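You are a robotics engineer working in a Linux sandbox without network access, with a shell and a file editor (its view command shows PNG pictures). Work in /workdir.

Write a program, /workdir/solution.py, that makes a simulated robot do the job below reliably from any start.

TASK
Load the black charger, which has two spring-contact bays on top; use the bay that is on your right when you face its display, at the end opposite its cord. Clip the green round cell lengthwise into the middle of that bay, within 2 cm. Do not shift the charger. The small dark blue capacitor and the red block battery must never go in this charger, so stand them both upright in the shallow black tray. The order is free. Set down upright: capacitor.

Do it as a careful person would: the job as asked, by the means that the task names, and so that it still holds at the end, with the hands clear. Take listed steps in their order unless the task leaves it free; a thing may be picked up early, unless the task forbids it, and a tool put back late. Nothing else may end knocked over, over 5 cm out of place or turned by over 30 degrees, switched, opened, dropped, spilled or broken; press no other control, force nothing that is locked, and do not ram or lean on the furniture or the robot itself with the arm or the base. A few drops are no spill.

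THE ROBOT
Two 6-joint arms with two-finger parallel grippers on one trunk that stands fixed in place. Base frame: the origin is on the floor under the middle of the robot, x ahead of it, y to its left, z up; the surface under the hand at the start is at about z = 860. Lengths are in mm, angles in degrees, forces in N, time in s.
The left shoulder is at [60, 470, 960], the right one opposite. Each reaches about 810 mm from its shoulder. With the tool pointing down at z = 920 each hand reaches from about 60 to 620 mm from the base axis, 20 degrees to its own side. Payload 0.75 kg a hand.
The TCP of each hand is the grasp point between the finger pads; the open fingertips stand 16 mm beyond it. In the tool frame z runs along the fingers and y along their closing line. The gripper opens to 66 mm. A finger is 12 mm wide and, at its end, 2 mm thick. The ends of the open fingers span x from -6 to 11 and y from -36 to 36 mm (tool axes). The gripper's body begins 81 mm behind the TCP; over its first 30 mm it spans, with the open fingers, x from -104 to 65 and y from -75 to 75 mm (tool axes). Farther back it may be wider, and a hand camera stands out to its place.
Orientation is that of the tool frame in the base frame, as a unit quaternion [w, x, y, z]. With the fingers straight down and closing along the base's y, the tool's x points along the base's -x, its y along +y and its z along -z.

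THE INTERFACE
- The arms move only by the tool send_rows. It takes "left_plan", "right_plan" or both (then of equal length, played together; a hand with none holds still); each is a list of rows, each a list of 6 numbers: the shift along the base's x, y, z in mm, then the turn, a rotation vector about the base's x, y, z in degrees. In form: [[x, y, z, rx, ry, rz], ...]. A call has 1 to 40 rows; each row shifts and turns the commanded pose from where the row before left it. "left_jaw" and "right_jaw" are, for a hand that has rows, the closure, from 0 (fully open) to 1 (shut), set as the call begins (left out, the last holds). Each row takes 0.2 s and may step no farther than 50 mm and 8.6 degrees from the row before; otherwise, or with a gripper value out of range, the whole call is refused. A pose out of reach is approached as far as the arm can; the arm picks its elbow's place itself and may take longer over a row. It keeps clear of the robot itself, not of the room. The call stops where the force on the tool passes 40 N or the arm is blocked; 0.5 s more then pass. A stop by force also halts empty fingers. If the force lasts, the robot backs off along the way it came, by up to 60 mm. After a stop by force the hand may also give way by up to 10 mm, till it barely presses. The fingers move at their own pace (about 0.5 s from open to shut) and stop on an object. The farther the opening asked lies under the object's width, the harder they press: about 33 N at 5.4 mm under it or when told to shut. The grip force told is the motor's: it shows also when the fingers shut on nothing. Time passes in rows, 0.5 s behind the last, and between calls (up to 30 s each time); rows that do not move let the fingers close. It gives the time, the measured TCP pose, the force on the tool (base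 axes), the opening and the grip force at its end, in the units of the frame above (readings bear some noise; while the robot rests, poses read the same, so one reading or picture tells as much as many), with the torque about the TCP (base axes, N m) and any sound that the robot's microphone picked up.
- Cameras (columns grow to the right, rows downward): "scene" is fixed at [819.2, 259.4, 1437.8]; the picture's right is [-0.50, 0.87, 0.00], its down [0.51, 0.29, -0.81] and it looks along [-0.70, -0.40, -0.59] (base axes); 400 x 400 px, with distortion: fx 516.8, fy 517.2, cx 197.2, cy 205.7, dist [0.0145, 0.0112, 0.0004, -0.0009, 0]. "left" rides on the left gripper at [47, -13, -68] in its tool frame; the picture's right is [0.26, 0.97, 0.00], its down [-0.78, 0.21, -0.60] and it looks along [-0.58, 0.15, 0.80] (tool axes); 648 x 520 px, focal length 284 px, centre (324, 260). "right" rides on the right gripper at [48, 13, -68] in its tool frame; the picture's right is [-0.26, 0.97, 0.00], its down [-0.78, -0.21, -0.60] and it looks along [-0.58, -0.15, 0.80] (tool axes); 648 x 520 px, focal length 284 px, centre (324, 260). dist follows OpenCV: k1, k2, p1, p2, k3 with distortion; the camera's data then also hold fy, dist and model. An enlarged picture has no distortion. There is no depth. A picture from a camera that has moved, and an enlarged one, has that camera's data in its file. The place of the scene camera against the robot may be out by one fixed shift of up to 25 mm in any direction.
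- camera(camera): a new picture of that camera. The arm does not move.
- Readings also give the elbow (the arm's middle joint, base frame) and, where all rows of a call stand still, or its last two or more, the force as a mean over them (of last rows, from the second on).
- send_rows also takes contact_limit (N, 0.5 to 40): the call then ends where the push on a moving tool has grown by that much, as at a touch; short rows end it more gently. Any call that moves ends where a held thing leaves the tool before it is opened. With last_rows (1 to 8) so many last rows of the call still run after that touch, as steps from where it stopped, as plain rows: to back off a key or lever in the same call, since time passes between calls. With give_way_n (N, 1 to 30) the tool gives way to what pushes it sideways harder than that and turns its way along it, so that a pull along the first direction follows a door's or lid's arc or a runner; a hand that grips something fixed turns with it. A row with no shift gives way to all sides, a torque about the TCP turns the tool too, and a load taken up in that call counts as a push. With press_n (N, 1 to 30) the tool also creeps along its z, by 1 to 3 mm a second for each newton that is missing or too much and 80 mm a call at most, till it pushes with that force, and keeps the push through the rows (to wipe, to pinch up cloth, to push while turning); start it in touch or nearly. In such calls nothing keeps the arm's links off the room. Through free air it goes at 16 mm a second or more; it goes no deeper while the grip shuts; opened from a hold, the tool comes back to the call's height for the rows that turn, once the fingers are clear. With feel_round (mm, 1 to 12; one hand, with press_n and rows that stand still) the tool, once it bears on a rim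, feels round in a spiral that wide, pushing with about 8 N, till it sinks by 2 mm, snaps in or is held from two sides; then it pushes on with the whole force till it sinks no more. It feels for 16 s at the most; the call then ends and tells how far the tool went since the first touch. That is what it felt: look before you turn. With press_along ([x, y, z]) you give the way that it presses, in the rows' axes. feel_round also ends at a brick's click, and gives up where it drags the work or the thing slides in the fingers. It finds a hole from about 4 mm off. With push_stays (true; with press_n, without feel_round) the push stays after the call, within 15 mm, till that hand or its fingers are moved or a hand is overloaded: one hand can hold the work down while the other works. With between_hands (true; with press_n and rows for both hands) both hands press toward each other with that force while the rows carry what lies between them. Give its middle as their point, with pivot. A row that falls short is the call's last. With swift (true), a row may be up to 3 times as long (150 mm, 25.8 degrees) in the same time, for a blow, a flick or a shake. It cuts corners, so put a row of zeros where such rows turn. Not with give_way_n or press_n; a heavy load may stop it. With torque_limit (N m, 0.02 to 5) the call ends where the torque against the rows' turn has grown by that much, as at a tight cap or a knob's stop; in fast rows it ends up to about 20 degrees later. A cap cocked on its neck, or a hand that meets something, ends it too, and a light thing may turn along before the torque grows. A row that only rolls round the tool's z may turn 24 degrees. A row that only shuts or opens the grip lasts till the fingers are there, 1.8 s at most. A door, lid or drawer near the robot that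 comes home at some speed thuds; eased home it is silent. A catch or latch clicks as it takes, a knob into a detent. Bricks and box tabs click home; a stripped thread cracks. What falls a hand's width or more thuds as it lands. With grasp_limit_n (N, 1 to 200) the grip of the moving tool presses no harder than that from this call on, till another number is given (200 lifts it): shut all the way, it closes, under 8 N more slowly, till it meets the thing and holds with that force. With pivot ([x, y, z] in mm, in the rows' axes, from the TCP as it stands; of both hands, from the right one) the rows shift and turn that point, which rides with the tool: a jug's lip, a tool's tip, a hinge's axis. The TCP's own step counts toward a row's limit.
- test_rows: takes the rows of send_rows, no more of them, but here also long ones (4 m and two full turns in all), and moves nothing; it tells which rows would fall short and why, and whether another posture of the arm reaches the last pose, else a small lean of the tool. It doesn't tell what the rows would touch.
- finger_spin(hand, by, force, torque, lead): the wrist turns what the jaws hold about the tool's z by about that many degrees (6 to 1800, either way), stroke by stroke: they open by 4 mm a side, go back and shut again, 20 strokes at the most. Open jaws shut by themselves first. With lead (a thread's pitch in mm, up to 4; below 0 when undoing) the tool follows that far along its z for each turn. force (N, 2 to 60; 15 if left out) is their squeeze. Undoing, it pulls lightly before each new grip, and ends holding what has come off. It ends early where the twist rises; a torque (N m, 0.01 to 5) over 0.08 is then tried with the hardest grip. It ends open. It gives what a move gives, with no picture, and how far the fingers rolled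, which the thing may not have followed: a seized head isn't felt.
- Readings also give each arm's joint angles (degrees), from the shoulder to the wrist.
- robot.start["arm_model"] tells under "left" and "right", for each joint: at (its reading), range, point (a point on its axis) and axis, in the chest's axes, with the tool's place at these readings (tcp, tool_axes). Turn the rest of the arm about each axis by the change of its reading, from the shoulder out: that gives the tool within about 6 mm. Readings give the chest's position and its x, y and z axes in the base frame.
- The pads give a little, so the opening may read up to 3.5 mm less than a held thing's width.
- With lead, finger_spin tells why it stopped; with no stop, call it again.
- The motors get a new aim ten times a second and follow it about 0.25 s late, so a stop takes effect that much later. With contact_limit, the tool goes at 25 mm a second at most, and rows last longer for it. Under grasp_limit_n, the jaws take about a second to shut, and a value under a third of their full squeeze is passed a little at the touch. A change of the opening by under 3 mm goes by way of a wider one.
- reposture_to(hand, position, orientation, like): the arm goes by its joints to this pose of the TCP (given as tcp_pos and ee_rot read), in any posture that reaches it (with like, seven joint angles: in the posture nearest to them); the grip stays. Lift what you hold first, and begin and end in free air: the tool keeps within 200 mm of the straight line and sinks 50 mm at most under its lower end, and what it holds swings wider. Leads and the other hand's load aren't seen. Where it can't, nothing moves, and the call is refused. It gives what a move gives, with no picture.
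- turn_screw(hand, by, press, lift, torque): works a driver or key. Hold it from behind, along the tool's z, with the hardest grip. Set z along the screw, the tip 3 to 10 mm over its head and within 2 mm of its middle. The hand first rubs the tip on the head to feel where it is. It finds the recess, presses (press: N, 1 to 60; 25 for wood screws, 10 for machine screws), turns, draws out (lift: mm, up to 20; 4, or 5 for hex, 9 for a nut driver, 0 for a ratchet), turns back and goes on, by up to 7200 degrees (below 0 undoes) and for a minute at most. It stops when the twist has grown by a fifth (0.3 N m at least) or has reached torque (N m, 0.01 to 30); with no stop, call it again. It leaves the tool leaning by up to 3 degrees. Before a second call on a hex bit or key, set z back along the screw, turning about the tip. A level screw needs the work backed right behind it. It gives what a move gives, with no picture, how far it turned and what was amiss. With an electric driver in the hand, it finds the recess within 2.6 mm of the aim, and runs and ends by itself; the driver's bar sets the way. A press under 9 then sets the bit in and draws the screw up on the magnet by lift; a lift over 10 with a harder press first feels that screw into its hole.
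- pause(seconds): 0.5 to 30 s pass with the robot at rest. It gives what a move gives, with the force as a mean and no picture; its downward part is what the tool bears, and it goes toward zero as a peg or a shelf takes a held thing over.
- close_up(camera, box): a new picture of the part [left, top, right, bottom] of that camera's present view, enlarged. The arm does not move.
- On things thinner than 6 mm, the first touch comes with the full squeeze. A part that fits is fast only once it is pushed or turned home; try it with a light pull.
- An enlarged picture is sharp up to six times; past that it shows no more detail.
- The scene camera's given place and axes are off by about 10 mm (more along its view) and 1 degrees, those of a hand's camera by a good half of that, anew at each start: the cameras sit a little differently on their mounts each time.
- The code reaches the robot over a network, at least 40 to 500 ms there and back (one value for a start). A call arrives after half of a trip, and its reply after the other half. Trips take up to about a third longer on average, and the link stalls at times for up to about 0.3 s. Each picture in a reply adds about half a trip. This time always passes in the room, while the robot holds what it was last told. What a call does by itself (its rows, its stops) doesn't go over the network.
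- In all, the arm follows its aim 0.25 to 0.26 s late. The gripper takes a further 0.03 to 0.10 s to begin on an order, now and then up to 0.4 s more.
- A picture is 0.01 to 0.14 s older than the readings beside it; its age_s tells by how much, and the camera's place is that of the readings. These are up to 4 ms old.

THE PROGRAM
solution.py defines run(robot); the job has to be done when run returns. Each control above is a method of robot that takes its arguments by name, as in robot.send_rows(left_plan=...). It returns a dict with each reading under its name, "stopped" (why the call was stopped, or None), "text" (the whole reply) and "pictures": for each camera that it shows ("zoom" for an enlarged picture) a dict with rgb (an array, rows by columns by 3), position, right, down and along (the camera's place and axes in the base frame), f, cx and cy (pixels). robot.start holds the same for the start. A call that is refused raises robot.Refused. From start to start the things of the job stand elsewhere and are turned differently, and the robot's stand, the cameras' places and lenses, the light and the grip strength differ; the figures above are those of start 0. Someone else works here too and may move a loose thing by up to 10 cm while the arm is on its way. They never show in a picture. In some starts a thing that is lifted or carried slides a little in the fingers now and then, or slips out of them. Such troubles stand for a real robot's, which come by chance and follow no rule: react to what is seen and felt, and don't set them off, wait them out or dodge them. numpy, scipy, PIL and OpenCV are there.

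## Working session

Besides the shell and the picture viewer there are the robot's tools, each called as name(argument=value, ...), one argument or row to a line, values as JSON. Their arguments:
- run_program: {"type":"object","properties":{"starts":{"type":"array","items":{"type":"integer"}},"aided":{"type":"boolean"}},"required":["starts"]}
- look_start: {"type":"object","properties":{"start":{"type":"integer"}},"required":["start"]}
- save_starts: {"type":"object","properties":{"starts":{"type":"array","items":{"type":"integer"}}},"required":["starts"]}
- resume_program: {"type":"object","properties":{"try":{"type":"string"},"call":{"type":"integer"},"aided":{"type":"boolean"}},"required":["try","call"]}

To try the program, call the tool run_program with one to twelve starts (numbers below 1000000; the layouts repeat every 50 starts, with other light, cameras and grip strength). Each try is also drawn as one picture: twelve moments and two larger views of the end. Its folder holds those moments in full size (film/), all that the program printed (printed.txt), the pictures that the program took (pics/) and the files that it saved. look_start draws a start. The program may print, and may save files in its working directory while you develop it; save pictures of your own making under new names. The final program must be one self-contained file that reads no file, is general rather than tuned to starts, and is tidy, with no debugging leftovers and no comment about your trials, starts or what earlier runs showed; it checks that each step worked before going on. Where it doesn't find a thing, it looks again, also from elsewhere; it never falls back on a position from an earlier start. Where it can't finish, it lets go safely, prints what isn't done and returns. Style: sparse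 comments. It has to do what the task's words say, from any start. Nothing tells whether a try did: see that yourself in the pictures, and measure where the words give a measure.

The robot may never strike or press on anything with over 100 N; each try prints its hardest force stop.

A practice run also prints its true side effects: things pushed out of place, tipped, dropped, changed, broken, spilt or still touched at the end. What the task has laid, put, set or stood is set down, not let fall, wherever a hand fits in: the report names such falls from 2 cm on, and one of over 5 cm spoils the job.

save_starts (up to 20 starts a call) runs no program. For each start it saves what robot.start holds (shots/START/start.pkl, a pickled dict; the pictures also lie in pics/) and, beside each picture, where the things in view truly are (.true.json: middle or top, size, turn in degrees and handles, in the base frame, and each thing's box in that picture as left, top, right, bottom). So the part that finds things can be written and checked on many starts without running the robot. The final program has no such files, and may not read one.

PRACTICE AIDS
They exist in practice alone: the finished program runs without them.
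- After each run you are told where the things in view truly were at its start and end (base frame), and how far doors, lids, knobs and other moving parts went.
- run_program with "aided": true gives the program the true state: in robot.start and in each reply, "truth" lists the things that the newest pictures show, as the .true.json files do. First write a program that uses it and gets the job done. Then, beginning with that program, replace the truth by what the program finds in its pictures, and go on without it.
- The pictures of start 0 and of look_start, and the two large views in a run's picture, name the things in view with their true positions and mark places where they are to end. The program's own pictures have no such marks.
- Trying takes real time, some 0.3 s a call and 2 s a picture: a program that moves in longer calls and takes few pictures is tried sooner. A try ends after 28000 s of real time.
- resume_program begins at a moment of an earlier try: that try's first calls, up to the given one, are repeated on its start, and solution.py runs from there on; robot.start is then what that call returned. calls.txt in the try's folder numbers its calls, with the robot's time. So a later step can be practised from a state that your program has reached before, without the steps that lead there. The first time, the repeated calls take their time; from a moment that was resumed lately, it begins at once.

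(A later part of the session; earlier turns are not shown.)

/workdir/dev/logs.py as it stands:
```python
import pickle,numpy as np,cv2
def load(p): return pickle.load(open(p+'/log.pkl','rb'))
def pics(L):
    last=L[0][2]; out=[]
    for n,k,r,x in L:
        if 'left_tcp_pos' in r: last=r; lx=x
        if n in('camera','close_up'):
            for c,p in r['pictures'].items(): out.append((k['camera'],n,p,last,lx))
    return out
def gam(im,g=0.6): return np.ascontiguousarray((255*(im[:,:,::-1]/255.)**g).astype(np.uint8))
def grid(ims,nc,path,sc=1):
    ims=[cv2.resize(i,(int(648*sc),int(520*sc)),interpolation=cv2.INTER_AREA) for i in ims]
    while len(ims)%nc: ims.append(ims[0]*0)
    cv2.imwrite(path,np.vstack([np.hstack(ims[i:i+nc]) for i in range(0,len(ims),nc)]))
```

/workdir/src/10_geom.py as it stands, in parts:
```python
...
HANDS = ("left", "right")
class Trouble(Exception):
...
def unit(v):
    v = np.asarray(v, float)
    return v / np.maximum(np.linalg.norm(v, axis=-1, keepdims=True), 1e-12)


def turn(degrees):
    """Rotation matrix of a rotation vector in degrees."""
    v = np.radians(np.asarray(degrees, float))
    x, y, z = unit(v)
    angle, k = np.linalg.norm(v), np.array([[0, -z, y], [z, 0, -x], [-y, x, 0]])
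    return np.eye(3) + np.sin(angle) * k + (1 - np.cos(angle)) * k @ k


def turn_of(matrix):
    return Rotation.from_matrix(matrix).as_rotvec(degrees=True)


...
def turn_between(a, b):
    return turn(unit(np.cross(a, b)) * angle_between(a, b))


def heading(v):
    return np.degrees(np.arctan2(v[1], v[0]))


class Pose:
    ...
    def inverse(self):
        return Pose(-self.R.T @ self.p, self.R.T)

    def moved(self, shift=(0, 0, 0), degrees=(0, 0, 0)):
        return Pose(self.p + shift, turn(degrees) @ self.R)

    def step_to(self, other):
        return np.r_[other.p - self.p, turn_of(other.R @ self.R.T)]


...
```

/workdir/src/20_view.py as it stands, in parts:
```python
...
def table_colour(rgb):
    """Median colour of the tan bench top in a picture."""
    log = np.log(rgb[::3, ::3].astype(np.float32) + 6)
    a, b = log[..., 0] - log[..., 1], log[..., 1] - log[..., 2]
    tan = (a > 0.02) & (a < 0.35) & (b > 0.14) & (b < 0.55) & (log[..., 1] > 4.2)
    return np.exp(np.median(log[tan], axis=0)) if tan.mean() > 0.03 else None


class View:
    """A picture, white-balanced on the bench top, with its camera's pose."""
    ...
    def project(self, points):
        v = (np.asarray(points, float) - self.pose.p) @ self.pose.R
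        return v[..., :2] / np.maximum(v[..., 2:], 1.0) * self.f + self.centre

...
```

View /workdir/dev/t.png

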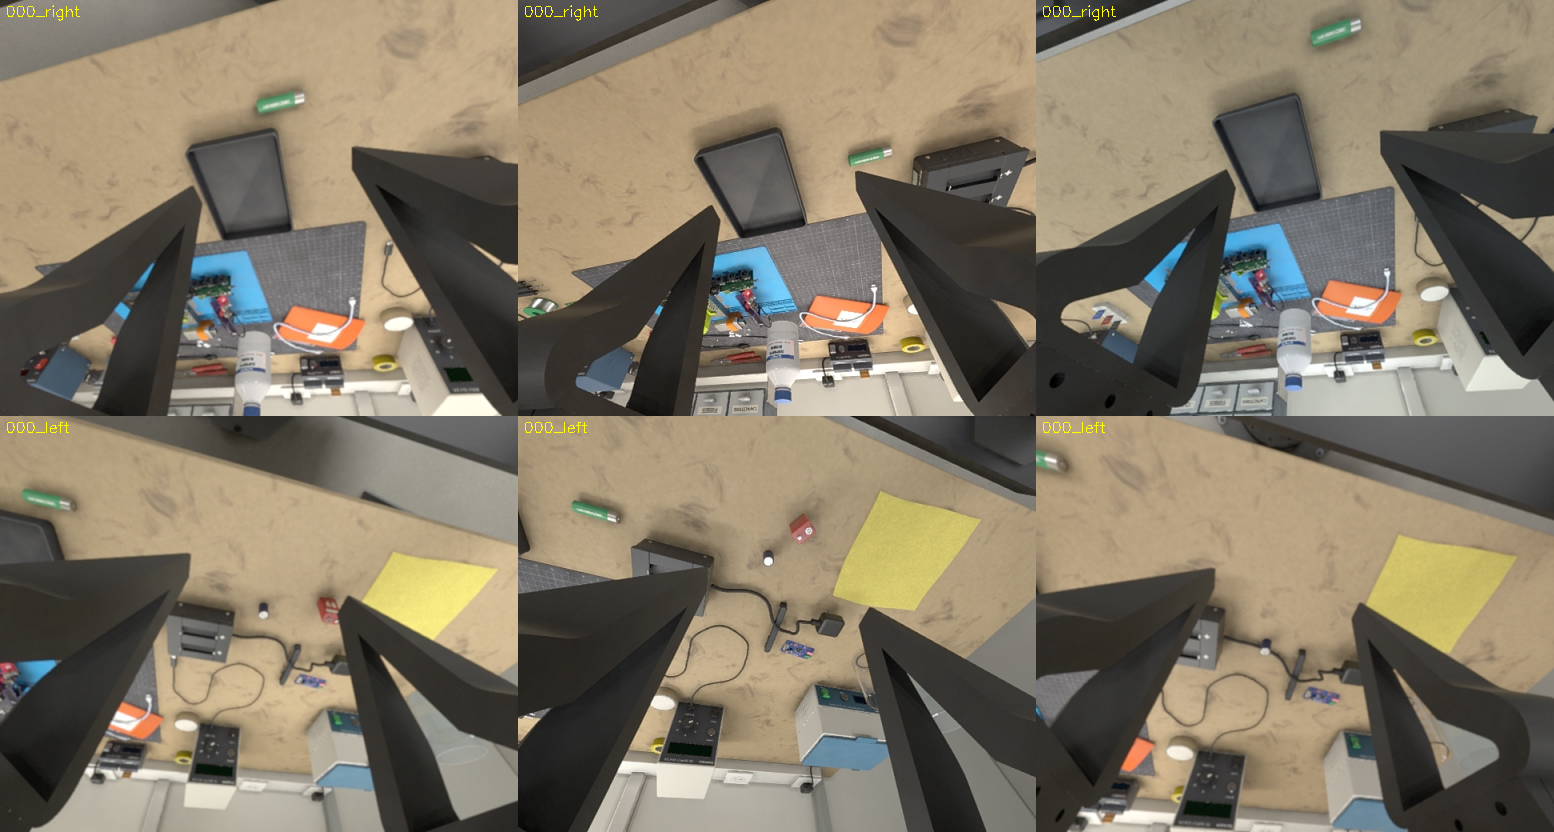

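```bash
cd /workdir; python3 - <<'E'
import json,glob,numpy as np,pickle
T={}
lay=[]
for s in range(40):
    d={}
    for f in glob.glob(f'shots/{s}/pics/*.true.json'):
        t=json.load(open(f)); t=t if isinstance(t,list) else t.get('things',t)
        for x in t:
            if 'centre' in x: d[x['name']]=x
    lay.append(d)
    if 'cell charger' in d:
        c=np.array(d['cell charger']['centre'])
        for n,x in d.items():
            if 'size' in x: T.setdefault(n,[]).append((np.array(x['centre'])[:2]-c[:2],x['size'],x['foot_top_z'][1]-860))
for n,v in T.items():
    p=np.array([a[0] for a in v])
    if p[:,0].min()<190: print(n,len(v),p.min(0),p.max(0),v[0][1],v[0][2])
for s,d in enumerate(lay):
    g=lambda n:tuple(int(a) for a in d[n]['centre'][:2]) if n in d else None
    print(s,g('cell charger'),g('rechargeable cell'),g('capacitor'),g('block battery'),end=' | ' if s%2==0 else '\n')
pickle.dump(lay,open('dev/lay.pkl','wb'))
S=pickle.load(open('shots/0/start.pkl','rb')); print(S['arm_model']['left']); print([k for k in S])
E
```

```text
rechargeable cell 40 [-181. -194.] [25. 13.] [14.0, 50.0, 14.0] 14.0
capacitor 40 [-219.    0.] [ 10. 129.] [15.0, 15.0, 31.0] 31.0
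block battery 40 [-173.  150.] [ 13. 331.] [26.0, 18.0, 48.0] 48.0
antistatic tray 40 [ -50. -250.] [ -50. -250.] [150.0, 110.0, 22.0] 22.0
cell charger 40 [0. 0.] [0. 0.] [84.0, 96.0, 46.0] 46.0
antistatic brush 40 [ 60. 170.] [ 60. 170.] [110.0, 12.0, 17.0] 17.0
cell charger plug 39 [ 10. 250.] [ 10. 250.] [36.0, 40.0, 43.0] 44.0
supply lead plug 39 [108. -50.] [108. -50.] [12.0, 7.0, 38.0] 7.0
four-port controller board 30 [ 146. -374.] [ 146. -374.] [103.0, 65.0, 37.0] 41.0
blue audio board 35 [105. 232.] [105. 232.] [65.0, 32.0, 10.0] 10.0
lab beaker 9 [ 95. 390.] [ 95. 390.] [75.0, 71.0, 95.0] 95.0
0 (430, 50) (368, -72) (279, 98) (362, 200) | 1 (480, 50) (330, -137) (420, 139) (390, 232)
2 (430, 50) (272, -95) (343, 130) (295, 262) | 3 (480, 0) (330, -194) (407, 81) (330, 209)
4 (480, 50) (345, -18) (424, 177) (383, 264) | 5 (430, 0) (318, -140) (440, 116) (295, 198)
6 (430, 0) (295, -157) (411, 113) (259, 218) | 7 (430, 100) (371, 0) (365, 222) (311, 251)
8 (430, 50) (337, 51) (221, 134) (272, 215) | 9 (480, 0) (392, -119) (459, 125) (422, 214)
10 (430, 100) (419, -15) (405, 191) (420, 431) | 11 (430, 0) (455, -101) (293, 85) (305, 155)
12 (430, 0) (262, -145) (436, 113) (443, 302) | 13 (430, 50) (353, 22) (339, 91) (271, 260)
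14 (430, 50) (364, 63) (243, 108) (257, 210) | 15 (480, 0) (321, -70) (429, 101) (339, 179)
16 (430, 100) (264, -14) (263, 219) (293, 296) | 17 (430, 50) (309, -16) (389, 139) (404, 222)
18 (430, 50) (395, -59) (261, 110) (342, 217) | 19 (480, 100) (318, 4) (447, 179) (339, 277)
20 (430, 100) (307, -48) (330, 227) (398, 267) | 21 (430, 0) (309, -126) (315, 98) (397, 154)
22 (430, 0) (363, -39) (419, 94) (390, 184) | 23 (430, 0) (298, -113) (346, 60) (330, 216)
24 (430, 100) (311, 73) (420, 209) (298, 304) | 25 (430, 50) (323, -46) (211, 162) (427, 353)
26 (430, 50) (335, 50) (438, 179) (328, 202) | 27 (430, 50) (452, -97) (240, 160) (298, 256)
28 (430, 0) (318, -61) (279, 123) (392, 167) | 29 (480, 0) (409, -27) (444, 92) (403, 224)
30 (430, 100) (279, 2) (426, 187) (361, 291) | 31 (430, 50) (318, -82) (256, 101) (380, 218)
32 (430, 50) (253, -46) (331, 70) (270, 227) | 33 (480, 50) (490, -93) (412, 50) (425, 229)
34 (480, 100) (412, 88) (406, 144) (406, 257) | 35 (430, 0) (332, -73) (254, 83) (299, 154)
36 (430, 50) (305, -93) (303, 133) (288, 214) | 37 (430, 100) (309, -51) (306, 128) (384, 284)
38 (480, 0) (381, -19) (285, 124) (359, 157) | 39 (430, 100) (249, -20) (351, 119) (427, 417)
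{'at': [60.47, 16.8, 0.0, 67.61, 0.11, 96.3, 60.33], 'range': [[-175.0, 175.0], [-104.0, 70.0], [0.0, 0.0], [2.0, 178.0], [-175.0, 175.0], [-105.0, 126.0], [-175.0, 175.0]], 'point': [[60.0, 470.0, -48.0], [60.0, 470.0, 0.0], [60.0, 470.0, 0.0], [130.8, 344.9, 270.0], [229.0, 171.7, 289.5], [278.0, 85.1, 299.2], [277.2, 86.2, 194.5]], 'axis': [[0.0, 0.0, -1.0], [0.8701, 0.4929, 0.0], [0.0, 0.0, 0.0], [0.8701, 0.4929, 0.0], [-0.4905, 0.866, -0.0974], [0.8702, 0.4927, -0.0019], [0.0078, -0.0098, 0.9999]], 'slides': [False, False, False, False, False, False, False], 'tcp': [276.5, 87.1, 99.5], 'tool_axes': [[-1.0, 0.0018, 0.007], [0.0019, 1.0, 0.0098], [-0.007, 0.0098, -0.9999]]}
['stopped', 'text', 'time_s', 'left_tcp_pos', 'left_ee_rot', 'left_force', 'left_torque', 'left_grip_width', 'left_grip_force', 'left_joint angles', 'left_elbow', 'right_tcp_pos', 'right_ee_rot', 'right_force', 'right_torque', 'right_grip_width', 'right_grip_force', 'right_joint angles', 'right_elbow', 'chest position', 'chest axes', 'pictures', 'arm_model']
```

```bash
cd /workdir; cat > src/30_arm.py <<'E'


# ---------------------------------------------------------------- arms

JOINTS = [0, 1, 3, 4, 5, 6]
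DOWN = turn(Y * 180)
TIP_AT = np.array([3.5, 0.0, 17.0])
FULL_OPENING = 66.0


def finger(opening, side, height=62.0):
    """Corners of one finger in the tip frame, whose origin lies between the fingertips."""
    return np.array([(x, side * (opening / 2 + y), -h) for h in (0, height)
                     for x in (5 + 0.194 * h, -5 - 0.353 * h) for y in (0.1 * h, 1.6 + 0.457 * h)])


class Arm:
    """Kinematics and motion of one arm. Poses are true poses of the tip frame; joint angles are as read."""

    def __init__(self, robot, name):
        self.robot, self.name, self.sign = robot, name, 1 if name == "left" else -1
        model = robot.start["arm_model"][name]
        chest = Pose(robot.start["chest position"], np.transpose(robot.start["chest axes"]))
        self.at, self.range = np.array(model["at"])[JOINTS], np.array(model["range"])[JOINTS]
        self.pivots = chest(np.array(model["point"])[JOINTS])
        self.axes = unit(np.array(model["axis"])[JOINTS] @ chest.R.T)
        self.rest = chest @ Pose(model["tcp"], Rotation.from_matrix(np.transpose(model["tool_axes"])).as_matrix())
        self.shoulder = self.pivots[1]
        self.errors = np.zeros(12)
        self.play_side = np.zeros(6)
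        lens = [[0.256 * self.sign, 0.967, 0], [-0.776, 0.206 * self.sign, -0.597], [-0.577, 0.153 * self.sign, 0.802]]
        self.mount = Pose([47.3, -12.6 * self.sign, -68.1] - TIP_AT, Rotation.from_matrix(np.transpose(lens)).as_matrix())
        self.read(robot.start)

    def read(self, reply):
        w, x, y, z = reply[self.name + "_ee_rot"]
        pose = Pose(reply[self.name + "_tcp_pos"], Rotation.from_quat([x, y, z, w]).as_matrix())
        self.q = self.invert(pose, np.array(reply[self.name + "_joint angles"])[JOINTS])
        self.opening = reply[self.name + "_grip_width"]

    def chain(self, q):
        """TCP pose for joint angles, with each joint's axis and a point on it."""
        link, axes, pivots = Pose(), [], []
        for axis, pivot, angle in zip(self.axes, self.pivots, q - self.at):
            axes.append(link.R @ axis)
            pivots.append(link(pivot))
            rotation = turn(axis * angle)
            link = link @ Pose(pivot - rotation @ pivot, rotation)
        return link @ self.rest, np.array(axes), np.array(pivots)

    def invert(self, goal, q):
        for _ in range(30):
            pose, axes, pivots = self.chain(q)
            miss = pose.step_to(goal) * [1, 1, 1, 3, 3, 3]
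            if np.abs(miss).max() < 0.01:
                break
            slopes = np.vstack([np.radians(np.cross(axes, pose.p - pivots)).T, 3 * axes.T])
            step = np.linalg.solve(slopes.T @ slopes + 1e-3 * np.eye(6), slopes.T @ miss)
            q = q + step * min(1, 20 / np.abs(step).max())
        return q

    def tip_at(self, q, errors=None):
        errors = self.errors if errors is None else errors
        return self.chain(q + errors[:6])[0] @ Pose(TIP_AT + errors[6:9], turn(errors[9:]))

    @property
    def tip(self):
        return self.tip_at(self.q)

    def solve(self, pose, seed=None):
        """Joint angles for a tip pose, or None where the arm can't take it."""
        tcp = pose @ Pose(TIP_AT + self.errors[6:9], turn(self.errors[9:])).inverse()
        if seed is None:
            seed = np.array([-heading(tcp.p - self.shoulder), 15, 75, 0, 80, 0])
            seed[5] = turn_of(self.chain(seed)[0].R.T @ tcp.R)[2] * np.sign(self.axes[5] @ self.rest.R[:, 2])
            q = self.invert(tcp, seed) - self.errors[:6]
            q[5] = (q[5] + 180) % 360 - 180
        else:
            q = self.invert(tcp, seed + self.errors[:6]) - self.errors[:6]
        exact = np.abs(self.tip_at(q).step_to(pose)).max() < 0.5
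        return q if exact and np.all(q > self.range[:, 0] + 4) and np.all(q < self.range[:, 1] - 4) else None

    def stretch(self, positions, pointing):
        """Distance from the shoulder to the wrist."""
        return np.linalg.norm(positions - pointing * (200 + TIP_AT[2]) - self.shoulder, axis=-1)

    def aim(self, q, side):
        """The command that holds the joints at q, against their sag and on the given side of their friction."""
        pose, axes, pivots = self.chain(q)
        wrist, hand = (-np.cross(axes, lever)[:, 2] for lever in ((pivots[4] - pivots) / 100, pose.R[:, 2]))
        sag = wrist * [0, 0.25, 0.16, 0, 0, 0] + hand * [0, 0.35, 0, 0.75, 0.72, 0]
        play = np.array([0.14, 0.52 + 0.14 * wrist[1], 0.42, 0.12, 0.28, 0.12])
        return self.chain(q - sag + side * play)[0]

    def line(self, q, goal, speed):
        """Joint angles along a straight line to a tip pose, one set for each row; the wrist rolls the way its range allows."""
        start, end = self.tip_at(q), self.solve(goal)
        if end is None:
            raise Trouble(f"the {self.name} hand can't reach {goal.p.round()}")
        roll = turn_of((turn_between(start.R[:, 2], goal.R[:, 2]) @ start.R).T @ goal.R)[2]
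        by_joints = (end[5] - q[5]) * np.sign(self.axes[5] @ self.rest.R[:, 2]) + end[0] - q[0]
        roll += 360 * round((by_joints - roll) / 360)
        lean = turn_of(goal.R @ turn(-Z * roll) @ start.R.T)
        rows = max(np.linalg.norm(goal.p - start.p) / (0.2 * speed), (abs(roll) + np.linalg.norm(lean)) / 7)
        shares = np.linspace(0, 1, int(np.ceil(rows)) + 1)[1:]
        if rows > 1:
            shares = np.r_[shares[0] / 3, shares[:-1], 1 - shares[0] / 3, 1]
        path = [q]
        for t in shares:
            pose = Pose(start.p + t * (goal.p - start.p), turn(t * lean) @ start.R @ turn(Z * t * roll))
            step = self.solve(pose, path[-1])
            if step is None:
                return [q + t * (end - q) for t in shares]
            path.append(step)
        return path[1:]

    def send(self, rows, **options):
        reply = self.robot.send_rows(**{self.name + "_plan": [[float(v) for v in row] for row in rows]}, **options)
        self.read(reply)
        return reply

    def follow(self, path, **options):
        """Plays joint angles as rows; tells why it was stopped, if it was."""
        q, side = self.q, self.play_side
        command, rows = self.aim(q, side), []
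        for point in path:
            side = np.where(np.abs(point - q) > 0.04, np.sign(point - q), side)
            target, q = self.aim(point, side), point
            step = command.step_to(target)
            parts = int(max(np.linalg.norm(step[:3]) / 49, np.linalg.norm(step[3:]) / 8.5)) + 1
            rows += [step / parts] * parts
            command = target
        self.play_side = side
        for first in range(0, len(rows), 40):
            stopped = self.send(rows[first:first + 40], **options)["stopped"]
            if stopped:
                self.play_side = np.zeros(6)
                return stopped
        return None

    def move(self, *goals, speed=150.0, **options):
        path = [self.q]
        for goal in goals:
            path += self.line(path[-1], goal, speed)
        stopped = self.follow(path[1:], **options)
        if stopped:
            raise Trouble(f"the {self.name} hand was stopped: {stopped}")

    def settle(self, goal, within=1.0, tries=5):
        """Corrects what the soft joints left over; tells whether the tip is there."""
        for _ in range(tries):
            miss = self.tip.step_to(goal)
            if np.linalg.norm(miss[:3]) < within and np.linalg.norm(miss[3:]) < within:
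                return True
            self.move(goal, speed=60)
        return np.linalg.norm(self.tip.p - goal.p) < within

    def jaw(self, opening):
        return {self.name + "_jaw": float(np.clip(1 - opening / FULL_OPENING, 0, 1))}

    def grip(self, opening, rows=1, **options):
        self.send([np.zeros(6)] * rows, **self.jaw(opening), **options)
E
cat > dev/e5.py <<'E'
import pickle
np.set_printoptions(precision=2,suppress=True,linewidth=170)
def run(robot):
    A={h:Arm(robot,h) for h in HANDS}; rng=np.random.default_rng(int(robot.start['left_tcp_pos'][0]*10))
    out=[]
    for h,o in(('left','right'),('right','left')):
        a=A[h]; s=a.sign
        A[o].move(Pose([260,-350*s,1040],DOWN))
        n=0
        while n<7:
            P=np.array([rng.uniform(250,500),s*rng.uniform(-60,380),rng.uniform(1000,1040)])
            R=turn(Z*rng.uniform(-180,180))@turn(Y*rng.uniform(-35,25))@turn(X*rng.uniform(-12,12))@DOWN
            g=Pose(P,R); g2=g.moved(-Z*40)
            if not 380<a.stretch(P,R[:,2])<582 or a.solve(g) is None or a.solve(g2) is None: continue
            n+=1; e=[]
            for gg,sp in((g,150),(g2,50),(g2.moved(Z*1.5+X*2),50)):
                a.move(gg,speed=sp); l=[a.tip.step_to(gg)]
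                for i in range(3):
                    a.move(gg,speed=50); l.append(a.tip.step_to(gg))
                e.append(l)
            out.append((h,a.q,a.stretch(P,R[:,2]),np.array(e)))
    pickle.dump(out,open('mv.pkl','wb'))
E
cat src/10_geom.py src/30_arm.py dev/e5.py > solution.py; python3 - <<'E'
import pickle,time
exec(open('/workdir/solution.py').read())
class R: start=pickle.load(open('/workdir/shots/0/start.pkl','rb'))
for h in HANDS:
  a=Arm(R,h); print(a.q,a.tip.p)
  for yaw in(-170,-90,0,60,120,170):
    t=time.time(); g=Pose([350,100*a.sign,950],turn(Z*yaw)@DOWN); q=a.solve(g)
    if q is None: print(yaw,None); continue
    L=np.array([a.q]+a.line(a.q,g,150)); print(yaw,q,len(L),abs(np.diff(L,axis=0)).max(),abs(np.array([a.tip_at(x).R[2,2] for x in L])+1).max().round(4),round(time.time()-t,3))
E
```

```text
[60.44 16.84 67.53  0.15 96.38 60.29] [ 272.96   87.38 1042.53]
-170 [  52.31   23.01   75.82   -0.05   81.16 -117.72] 28 7.14825648045786 0.0001 0.131
-90 [ 52.19  23.95  74.33  -0.03  81.76 -37.85] 16 7.596938181146683 0.0001 0.086
0 [51.57 23.81 74.55  0.03 81.67 51.52] 8 3.1055108693318942 0.0001 0.038
60 [ 51.51  23.07  75.72   0.04  81.19 111.46] 12 5.7437803876227065 0.0001 0.064
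120 None
170 [  52.22   22.8    76.14   -0.04   81.02 -137.82] 31 7.115359740806156 0.0001 0.109
[50.5   9.63 77.69  0.09 93.36 50.35] [ 314.56 -156.34 1043.03]
-170 [  52.19   22.78   76.16   -0.04   81.02 -137.85] 31 6.782546144509581 0.0001 0.138
-90 [ 51.63  22.75  76.22   0.02  81.   141.59] 16 7.040848775835698 0.0001 0.09
0 [51.56 23.77 74.6   0.03 81.65 51.52] 7 3.6635065574789003 0.0001 0.044
60 [51.96 24.04 74.17 -0.01 81.83 -8.08] 12 6.500819210285446 0.0001 0.064
120 [ 52.29  23.59  74.88  -0.05  81.54 -67.74] 21 6.5853033696446985 0.0001 0.115
170 [  52.28   22.98   75.85   -0.05   81.15 -117.75] 28 6.776811387534494 0.0001 0.096
```

```bash
cd /workdir; python3 - <<'E'
p='src/30_arm.py'; s=open(p).read()
s=s.replace("        self.shoulder = self.pivots[1]\n","        self.shoulder, self.waist_sign = self.pivots[1], np.sign(self.axes[0, 2])\n        self.roll_sign = np.sign(self.axes[5] @ self.rest.R[:, 2])\n")
s=s.replace("[-heading(tcp.p - self.shoulder), 15","[self.waist_sign * heading(tcp.p - self.shoulder), 15")
s=s.replace("tcp.R)[2] * np.sign(self.axes[5] @ self.rest.R[:, 2])","tcp.R)[2] * self.roll_sign")
s=s.replace("(end[5] - q[5]) * np.sign(self.axes[5] @ self.rest.R[:, 2]) + end[0] - q[0]","(end[5] - q[5]) * self.roll_sign - (end[0] - q[0]) * self.waist_sign")
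open(p,'w').write(s)
E
cat src/10_geom.py src/30_arm.py dev/e5.py > solution.py
```

```text
(no output)
```

run_program(
  starts=[2],
  aided=true,
)

```text
start 2: the program ran to its end; ended at 256 s after 174 calls; force stops 0; side effects: none; picture: runs/007_start2/film.png
truly, at the start (base frame, mm): rechargeable cell middle [272.0, -95.0, 867.0], turned 0.0 degrees; right charger bay top [448.0, 50.0, 896.0], turned 0.0 degrees; capacitor middle [343.0, 130.0, 875.0], turned -89.0 degrees; antistatic tray top [380.0, -200.0, 863.0], turned 0.0 degrees; block battery middle [295.0, 262.0, 884.0], turned -139.0 degrees; cell charger middle [430.0, 50.0, 883.0], turned 0.0 degrees; antistatic tray middle [380.0, -200.0, 871.0], turned 0.0 degrees; cell charger cord middle [451.0, 202.0, 878.0]; cell charger plug middle [440.0, 300.0, 881.0], turned 0.0 degrees; antistatic brush middle [490.0, 220.0, 868.0], turned 0.0 degrees; supply lead plug middle [538.0, 0.0, 863.0], turned -90.0 degrees; cleaning cloth middle [318.0, 368.0, 861.0]; blue audio board middle [535.0, 282.0, 865.0], turned -98.0 degrees; supply lead middle [616.0, 99.0, 863.0]; four-port controller board middle [576.0, -324.0, 882.0], turned -90.0 degrees; fan push switch middle [630.0, -291.0, 903.0], slid to -0.0 (shut 0.0, open 3.0)
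truly, at the end (base frame, mm): rechargeable cell middle [272.0, -95.0, 867.0], turned 0.0 degrees; right charger bay top [448.0, 50.0, 896.0], turned 0.0 degrees; capacitor middle [343.0, 130.0, 875.0], turned -89.0 degrees; antistatic tray top [380.0, -200.0, 863.0], turned 0.0 degrees; block battery middle [295.0, 262.0, 884.0], turned -139.0 degrees; antistatic tray middle [380.0, -200.0, 871.0], turned 0.0 degrees; cleaning cloth middle [318.0, 368.0, 861.0]; cell charger plug middle [440.0, 300.0, 881.0], turned 0.0 degrees; left contact spring middle [413.0, 25.0, 903.0], slid to -0.0 (shut 0.0, open 3.0); right contact spring middle [448.0, 25.0, 903.0], slid to -0.0 (shut 0.0, open 3.0); cell charger middle [430.0, 50.0, 883.0], turned 0.0 degrees; supply lead plug middle [538.0, 0.0, 863.0], turned -90.0 degrees; cell charger cord middle [451.0, 202.0, 878.0]; lab beaker middle [525.0, 440.0, 907.0], turned -90.0 degrees; silicone soldering mat middle [614.0, -397.0, 864.0], turned -89.0 degrees; antistatic brush middle [490.0, 220.0, 868.0], turned 0.0 degrees
truly, parts that move: fan push switch slides from 0 (shut) to 3 (open) mm: -0 at the start, -0 to -0 on the way, -0 at the end; voltage dial turns from 0 (shut) to 240 (open) degrees: 0 at the start, 0 to 0 on the way, 0 at the end; output button slides from 0 (shut) to 2 (open) mm: -0 at the start, -0 to -0 on the way, -0 at the end; bench supply power switch turns from -12 (shut) to 12 (open) degrees: -12 at the start, -12 to -12 on the way, -12 at the end; bath lid turns from 0 (shut) to 105 (open) degrees: -0 at the start, -0 to -0 on the way, -0 at the end; left contact spring slides from 0 (shut) to 3 (open) mm: -0 at the start, -0 to -0 on the way, -0 at the end; right contact spring slides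 from 0 (shut) to 3 (open) mm: -0 at the start, -0 to -0 on the way, -0 at the end
```

```bash
cd /workdir; python3 - <<'E'
import pickle,numpy as np
np.set_printoptions(precision=1,suppress=True,linewidth=200)
for h,q,s,e in pickle.load(open('runs/007_start2/mv.pkl','rb')):
    print(h[0],round(s),' | '.join(str(np.linalg.norm(x[:,:3],axis=1))+' z%.1f'%x[0,2] for x in e),np.linalg.norm(e[:,-1,3:],axis=1))
E
```

```text
l 547 [2.6 3.3 2.5 0.5] z1.3 | [1.2 1.1 2.6 1.8] z0.6 | [2.  0.5 1.7 2.5] z-1.2 [0.3 0.3 0.4]
l 513 [1.3 2.4 1.8 1.1] z-0.8 | [0.8 1.5 2.  3.5] z-0.1 | [1.6 0.8 0.6 0.3] z-0.4 [0.4 0.4 0.5]
l 395 [2.1 0.6 1.4 0.9] z-1.9 | [1.2 1.4 1.5 1.7] z-0.3 | [1.8 2.7 0.9 0.7] z1.5 [0.4 0.5 0.3]
l 570 [2.7 1.1 0.8 0.7] z2.6 | [1.6 2.1 1.1 2.1] z-0.9 | [1.3 1.2 1.3 0.8] z0.7 [0.1 0.3 0.3]
l 551 [2.1 1.3 1.5 0.8] z-0.9 | [3.  1.8 2.6 1. ] z-2.2 | [1.  0.7 1.6 1.4] z0.8 [0.1 0.3 0.4]
l 578 [2.2 2.  3.9 1.8] z-0.5 | [2.6 2.2 3.5 3. ] z-2.3 | [3.2 3.9 1.2 2.4] z2.1 [0.2 0.2 0.3]
l 455 [2.6 2.2 1.7 1.7] z-2.4 | [2.2 1.1 1.  1.3] z-1.6 | [0.4 1.5 0.8 1. ] z-0.4 [0.1 0.3 0.1]
r 428 [1.9 2.4 1.  1.3] z1.6 | [1.9 1.8 1.1 1.5] z1.2 | [1.5 1.1 1.7 0.9] z1.4 [0.3 0.1 0.3]
r 520 [1.1 0.9 2.3 1.8] z-0.0 | [2.2 0.5 0.8 1.6] z-1.0 | [1.2 1.5 2.3 0.9] z1.2 [0.5 0.2 0.6]
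r 530 [1.2 1.5 1.  1.6] z0.7 | [1.  1.1 1.1 1.1] z0.0 | [2.1 2.1 1.1 0.3] z1.4 [0.1 0.4 0.2]
r 581 [1.7 0.6 1.6 0.9] z0.8 | [2.3 2.3 2.2 0.6] z-1.1 | [1.5 4.2 2.5 0.5] z-0.6 [0.1 0.3 0.3]
r 381 [5.2 2.1 1.3 1.3] z-5.1 | [3.2 1.3 1.5 1.7] z3.2 | [1.3 2.2 0.6 1.1] z1.2 [0.1 0.2 0.3]
r 482 [1.1 1.6 0.9 0.8] z0.8 | [3.  0.9 1.7 1.9] z2.8 | [1.9 1.8 1.3 1.3] z-0.9 [0.2 0.6 0.3]
r 509 [1.9 1.1 2.8 1.6] z-0.4 | [1.6 1.  0.8 0.6] z-0.8 | [1.2 0.8 1.5 0.8] z0.9 [0.2 0.3 0.3]
```

```bash
cd /workdir; python3 - <<'E'
p='src/30_arm.py'; s=open(p).read()
a=s.index("    def settle("); b=s.index("    def jaw(")
s=s[:a]+'''    def nudge(self, goal):
        """One small correction, by those joints that spoil it least with their friction."""
        _, axes, pivots = self.chain(self.q)
        slopes = np.vstack([np.radians(np.cross(axes, self.tip.p - pivots)).T, axes.T])
        miss, choices = self.tip.step_to(goal), []
        for moving in itertools.product((0, 1), repeat=6):
            used = slopes * moving
            step = np.linalg.solve(used.T @ used + 0.01 * np.eye(6), used.T @ miss)
            scatter = np.where(step * self.play_side > 0, 0.05, [0.1, 0.2, 0.25, 0.12, 0.15, 0.12])
            choices.append((np.sum((miss - used @ step) ** 2) + np.sum((used * scatter) ** 2), step))
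        self.play([self.q + min(choices, key=lambda choice: choice[0])[1]])

    def settle(self, goal, within=1.0, tries=6):
        """Corrects what the soft joints left over; tells whether the tip is there."""
        for _ in range(tries):
            miss = self.tip.step_to(goal)
            if np.linalg.norm(miss * [1, 1, 0.7, 0.5, 0.5, 0.5]) < within:
                return True
            self.nudge(goal)
        return False

'''+s[b:]
s=s.replace('''        stopped = self.follow(path[1:], **options)
        if stopped:
            raise Trouble(f"the {self.name} hand was stopped: {stopped}")
''','''        self.play(path[1:], **options)
''')
s=s.replace('''    def follow(self, path, **options):
        """Plays joint angles as rows; tells why it was stopped, if it was."""''','''    def play(self, path, **options):
        """Sends a path of joint angles as rows."""''')
s=s.replace('''                return stopped
        return None
''','''                raise Trouble(f"the {self.name} hand was stopped: {stopped}")
''')
open(p,'w').write(s)
p='dev/e5.py'; s=open(p).read()
s=s.replace("for i in range(3):\n                    a.move(gg,speed=50)","for i in range(4):\n                    a.nudge(gg)").replace("n<7","n<5").replace("(g2.moved(Z*1.5+X*2),50)","(g2.moved(Z*1.5+X*2),0)").replace("a.move(gg,speed=sp); l","(a.move(gg,speed=sp) if sp else a.nudge(gg)); l")
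open(p,'w').write(s)
E
cat src/10_geom.py src/30_arm.py dev/e5.py > solution.py
```

```text
(no output)
```

run_program(
  starts=[2],
  aided=true,
)

```text
start 2: the program ran to its end; ended at 203 s after 155 calls; force stops 0; side effects: none; picture: runs/008_start2/film.png
truly, at the start (base frame, mm): rechargeable cell middle [272.0, -95.0, 867.0], turned 0.0 degrees; right charger bay top [448.0, 50.0, 896.0], turned 0.0 degrees; capacitor middle [343.0, 130.0, 875.0], turned -89.0 degrees; antistatic tray top [380.0, -200.0, 863.0], turned 0.0 degrees; block battery middle [295.0, 262.0, 884.0], turned -139.0 degrees; cell charger middle [430.0, 50.0, 883.0], turned 0.0 degrees; antistatic tray middle [380.0, -200.0, 871.0], turned 0.0 degrees; cell charger cord middle [451.0, 202.0, 878.0]; cell charger plug middle [440.0, 300.0, 881.0], turned 0.0 degrees; antistatic brush middle [490.0, 220.0, 868.0], turned 0.0 degrees; supply lead plug middle [538.0, 0.0, 863.0], turned -90.0 degrees; cleaning cloth middle [318.0, 368.0, 861.0]; blue audio board middle [535.0, 282.0, 865.0], turned -98.0 degrees; supply lead middle [616.0, 99.0, 863.0]; four-port controller board middle [576.0, -324.0, 882.0], turned -90.0 degrees; fan push switch middle [630.0, -291.0, 903.0], slid to -0.0 (shut 0.0, open 3.0)
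truly, at the end (base frame, mm): rechargeable cell middle [272.0, -95.0, 867.0], turned 0.0 degrees; right charger bay top [448.0, 50.0, 896.0], turned 0.0 degrees; capacitor middle [343.0, 130.0, 875.0], turned -89.0 degrees; antistatic tray top [380.0, -200.0, 863.0], turned 0.0 degrees; block battery middle [295.0, 262.0, 884.0], turned -139.0 degrees; antistatic tray middle [380.0, -200.0, 871.0], turned 0.0 degrees; cell charger middle [430.0, 50.0, 883.0], turned 0.0 degrees; cleaning cloth middle [318.0, 368.0, 861.0]; cell charger plug middle [440.0, 300.0, 881.0], turned 0.0 degrees; supply lead plug middle [538.0, 0.0, 863.0], turned -90.0 degrees; cell charger cord middle [451.0, 202.0, 878.0]; lab beaker middle [525.0, 440.0, 907.0], turned -90.0 degrees; antistatic brush middle [490.0, 220.0, 868.0], turned 0.0 degrees; blue audio board middle [535.0, 282.0, 865.0], turned -98.0 degrees; jug of flux cleaner middle [505.0, 550.0, 923.0], turned 0.0 degrees; supply lead middle [616.0, 99.0, 863.0]
truly, parts that move: fan push switch slides from 0 (shut) to 3 (open) mm: -0 at the start, -0 to -0 on the way, -0 at the end; voltage dial turns from 0 (shut) to 240 (open) degrees: 0 at the start, 0 to 0 on the way, 0 at the end; output button slides from 0 (shut) to 2 (open) mm: -0 at the start, -0 to -0 on the way, -0 at the end; bench supply power switch turns from -12 (shut) to 12 (open) degrees: -12 at the start, -12 to -12 on the way, -12 at the end
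```

```bash
cd /workdir; python3 - <<'E'
import pickle,numpy as np
np.set_printoptions(precision=1,suppress=True,linewidth=200)
for h,q,s,e in pickle.load(open('runs/008_start2/mv.pkl','rb')):
    print(h[0],round(s),' | '.join(str(np.linalg.norm(x[:,:3],axis=1)) for x in e),np.linalg.norm(e[:,-1,3:],axis=1))
E
```

```text
l 547 [2.9 2.4 1.  1.2 1.1] | [1.9 1.2 0.9 1.2 1. ] | [1.6 1.6 1.2 2.  0.8] [0.8 0.7 1.2]
l 513 [1.7 1.1 0.4 0.4 0.3] | [2.1 2.2 1.4 1.8 1.3] | [1.4 0.9 0.9 0.8 0.6] [0.4 0.7 0.8]
l 395 [2.8 1.8 0.1 0.4 0.4] | [1.8 2.5 1.3 1.6 0.8] | [1.6 1.  1.  0.9 1.6] [0.7 0.9 1.1]
l 570 [1.6 1.3 1.2 1.  1.1] | [5.5 2.9 3.1 1.6 1.5] | [1.1 1.1 1.2 1.7 2.2] [0.8 1.  1.2]
l 551 [1.4 1.7 2.  1.3 1.3] | [1.4 1.2 3.4 0.8 1.4] | [1.4 1.1 1.1 1.  1. ] [0.5 0.7 1.1]
r 524 [2.1 0.6 0.4 0.3 0.4] | [1.5 4.3 1.8 3.7 0.7] | [2.1 1.9 1.1 0.4 0.6] [0.1 1.1 1.8]
r 477 [2.8 1.5 1.1 1.  1. ] | [1.7 1.9 2.  1.7 1.7] | [2.8 1.7 0.8 1.5 1.3] [0.3 1.3 1. ]
r 428 [1.6 1.5 0.8 1.2 1.1] | [0.9 1.3 1.2 1.5 0.8] | [1.3 1.4 1.2 1.1 1.2] [0.5 0.6 1. ]
r 520 [1.8 2.4 1.2 2.  1.7] | [0.5 0.6 0.9 1.4 1.8] | [0.4 1.4 1.8 1.3 1. ] [0.4 0.3 0.4]
r 530 [0.8 1.1 1.1 1.1 0.5] | [2.3 1.7 2.6 3.  2.6] | [0.6 1.2 1.2 1.2 1. ] [0.9 1.2 1.4]
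```

```bash
cd /workdir; cat dev/e3.py | head -30; python3 - <<'E'
import sys; sys.path.insert(0,'dev')
from logs import *
for f in('src/10_geom.py','src/20_view.py','src/30_arm.py'): exec(open(f).read())
g,cams=pickle.load(open('dev/fing.pkl','rb')); print(g,cams)
ims=[]
for s,h in((0,'left'),(5,'right'),(6,'left')):
    L=load(f'runs/005_start{s}'); P=[p for p in pics(L) if p[0]==h and p[2]['f']<300]
    class R: start=L[0][2]
    a=Arm(R,h); m=a.mount; m=Pose(m.p+[3.5,0,1],m.R).moved(cams[s,h][:3],cams[s,h][3:])
    for p in (P[0],P[2]):
        v=View(p[2],m,table_colour(p[2]['rgb'])); im=gam(p[2]['rgb'])
        for k in(1,-1):
            u=v.project(finger(p[3][h+'_grip_width'],k)); cv2.polylines(im,[cv2.convexHull(np.int32(u))],True,(0,0,255),1)
        ims.append(im)
grid(ims,3,'dev/t.png',0.8)
E
```

```text
def truth(r,name):
    return [t for t in r['truth'] if t['name']==name and 'centre' in t][0]
def zoom_at(d,h,P,rad):
    p=np.array(d.last[h+'_tcp_pos']); R=R_of(d.last[h+'_ee_rot']); s=1 if h=='left' else -1
    c=p+R@[47.5,-13*s,-68]; A=R@np.array([[0.26*s,0.97,0],[-0.78,0.21*s,-0.6],[-0.58,0.15*s,0.8]]).T
    v=(P-c)@A; f=d.robot.start['pictures'][h]['f']; u=v[:2]/v[2]*f+[324,260]; w=min(250,rad*f/v[2]+25)
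    u=np.clip(u,[w*1.246,w],[648-w*1.246,520-w])
    return d.call('close_up',camera=h,box=[int(u[0]-w*1.246),int(u[1]-w),int(u[0]+w*1.246),int(u[1]+w)])
def run(robot):
    d=Dev(robot); C=np.array(truth(robot.start,'cell charger')['centre'])+[0,0,23]
    rng=np.random.default_rng(1)
    for h,o in(('left','right'),('right','left')):
        s=1 if h=='left' else -1
        d.go(o,[260,-330*s,1080],DOWN)
        d.go(h,[300,100*s,1000],DOWN)
        for jaw in(0,0.4,0.75,1):
            d.go(h,[300,100*s,1000],DOWN,jaw=jaw,still=3)
            d.call('camera',camera=h); d.call('close_up',camera=h,box=[186,100,462,321])
        d.go(h,[300,100*s,1050],DOWN,jaw=0)
        n=0
        while n<(20 if h=='left' else 10):
            P=C+[rng.uniform(-170,20),s*rng.uniform(-40,200),rng.uniform(90,220)]
            v=C-P; yaw=np.degrees(np.arctan2(v[1],v[0]))+rng.uniform(-25,25)
            if abs(yaw)>115: continue
            el=np.degrees(np.arctan2(np.hypot(v[0],v[1])+47,-v[2]+68))
            R=rz(yaw)@ry(-(el-22+rng.uniform(-6,6)))@rx(rng.uniform(-8,8))@DOWN
            W=P-R[:,2]*200
            if np.linalg.norm(W-[60,470*s,960])>590 or R[2,2]>-0.8: continue
            n+=1
            d.go(h,P,R,still=1)
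[ 1.60188764  0.193541    0.45741886 -0.35316305  0.09911818  5.03603701
 -0.05786188] {(0, 'left'): array([-5.25143304,  0.24963872,  3.04712825, -0.0570783 , -0.27563679,
       -0.28003045]), (0, 'right'): array([-1.31771615,  4.20133787,  1.24550195, -0.57692535, -0.08101428,
       -0.43039357]), (5, 'left'): array([  1.93687384,   1.37308728, -12.78632072,  -0.31950462,
         0.31315477,  -0.23884919]), (5, 'right'): array([-2.0534474 , -0.10805513, -6.90932531, -0.17424461, -0.36641552,
        0.0209559 ]), (6, 'left'): array([-6.0852143 ,  4.96422301,  1.10118804, -0.13844178,  0.1724014 ,
       -0.31306959]), (6, 'right'): array([-8.10817644, -4.15922201, -1.1859443 ,  0.08692466, -0.55291879,
        0.50241282]), (19, 'left'): array([-8.7317641 ,  2.03122084,  8.68075796, -0.21194945,  0.18537204,
       -0.03263135]), (19, 'right'): array([-1.31971365, -3.60897003,  3.95634998, -0.01505039,  0.50300375,
        0.09994527])}
```

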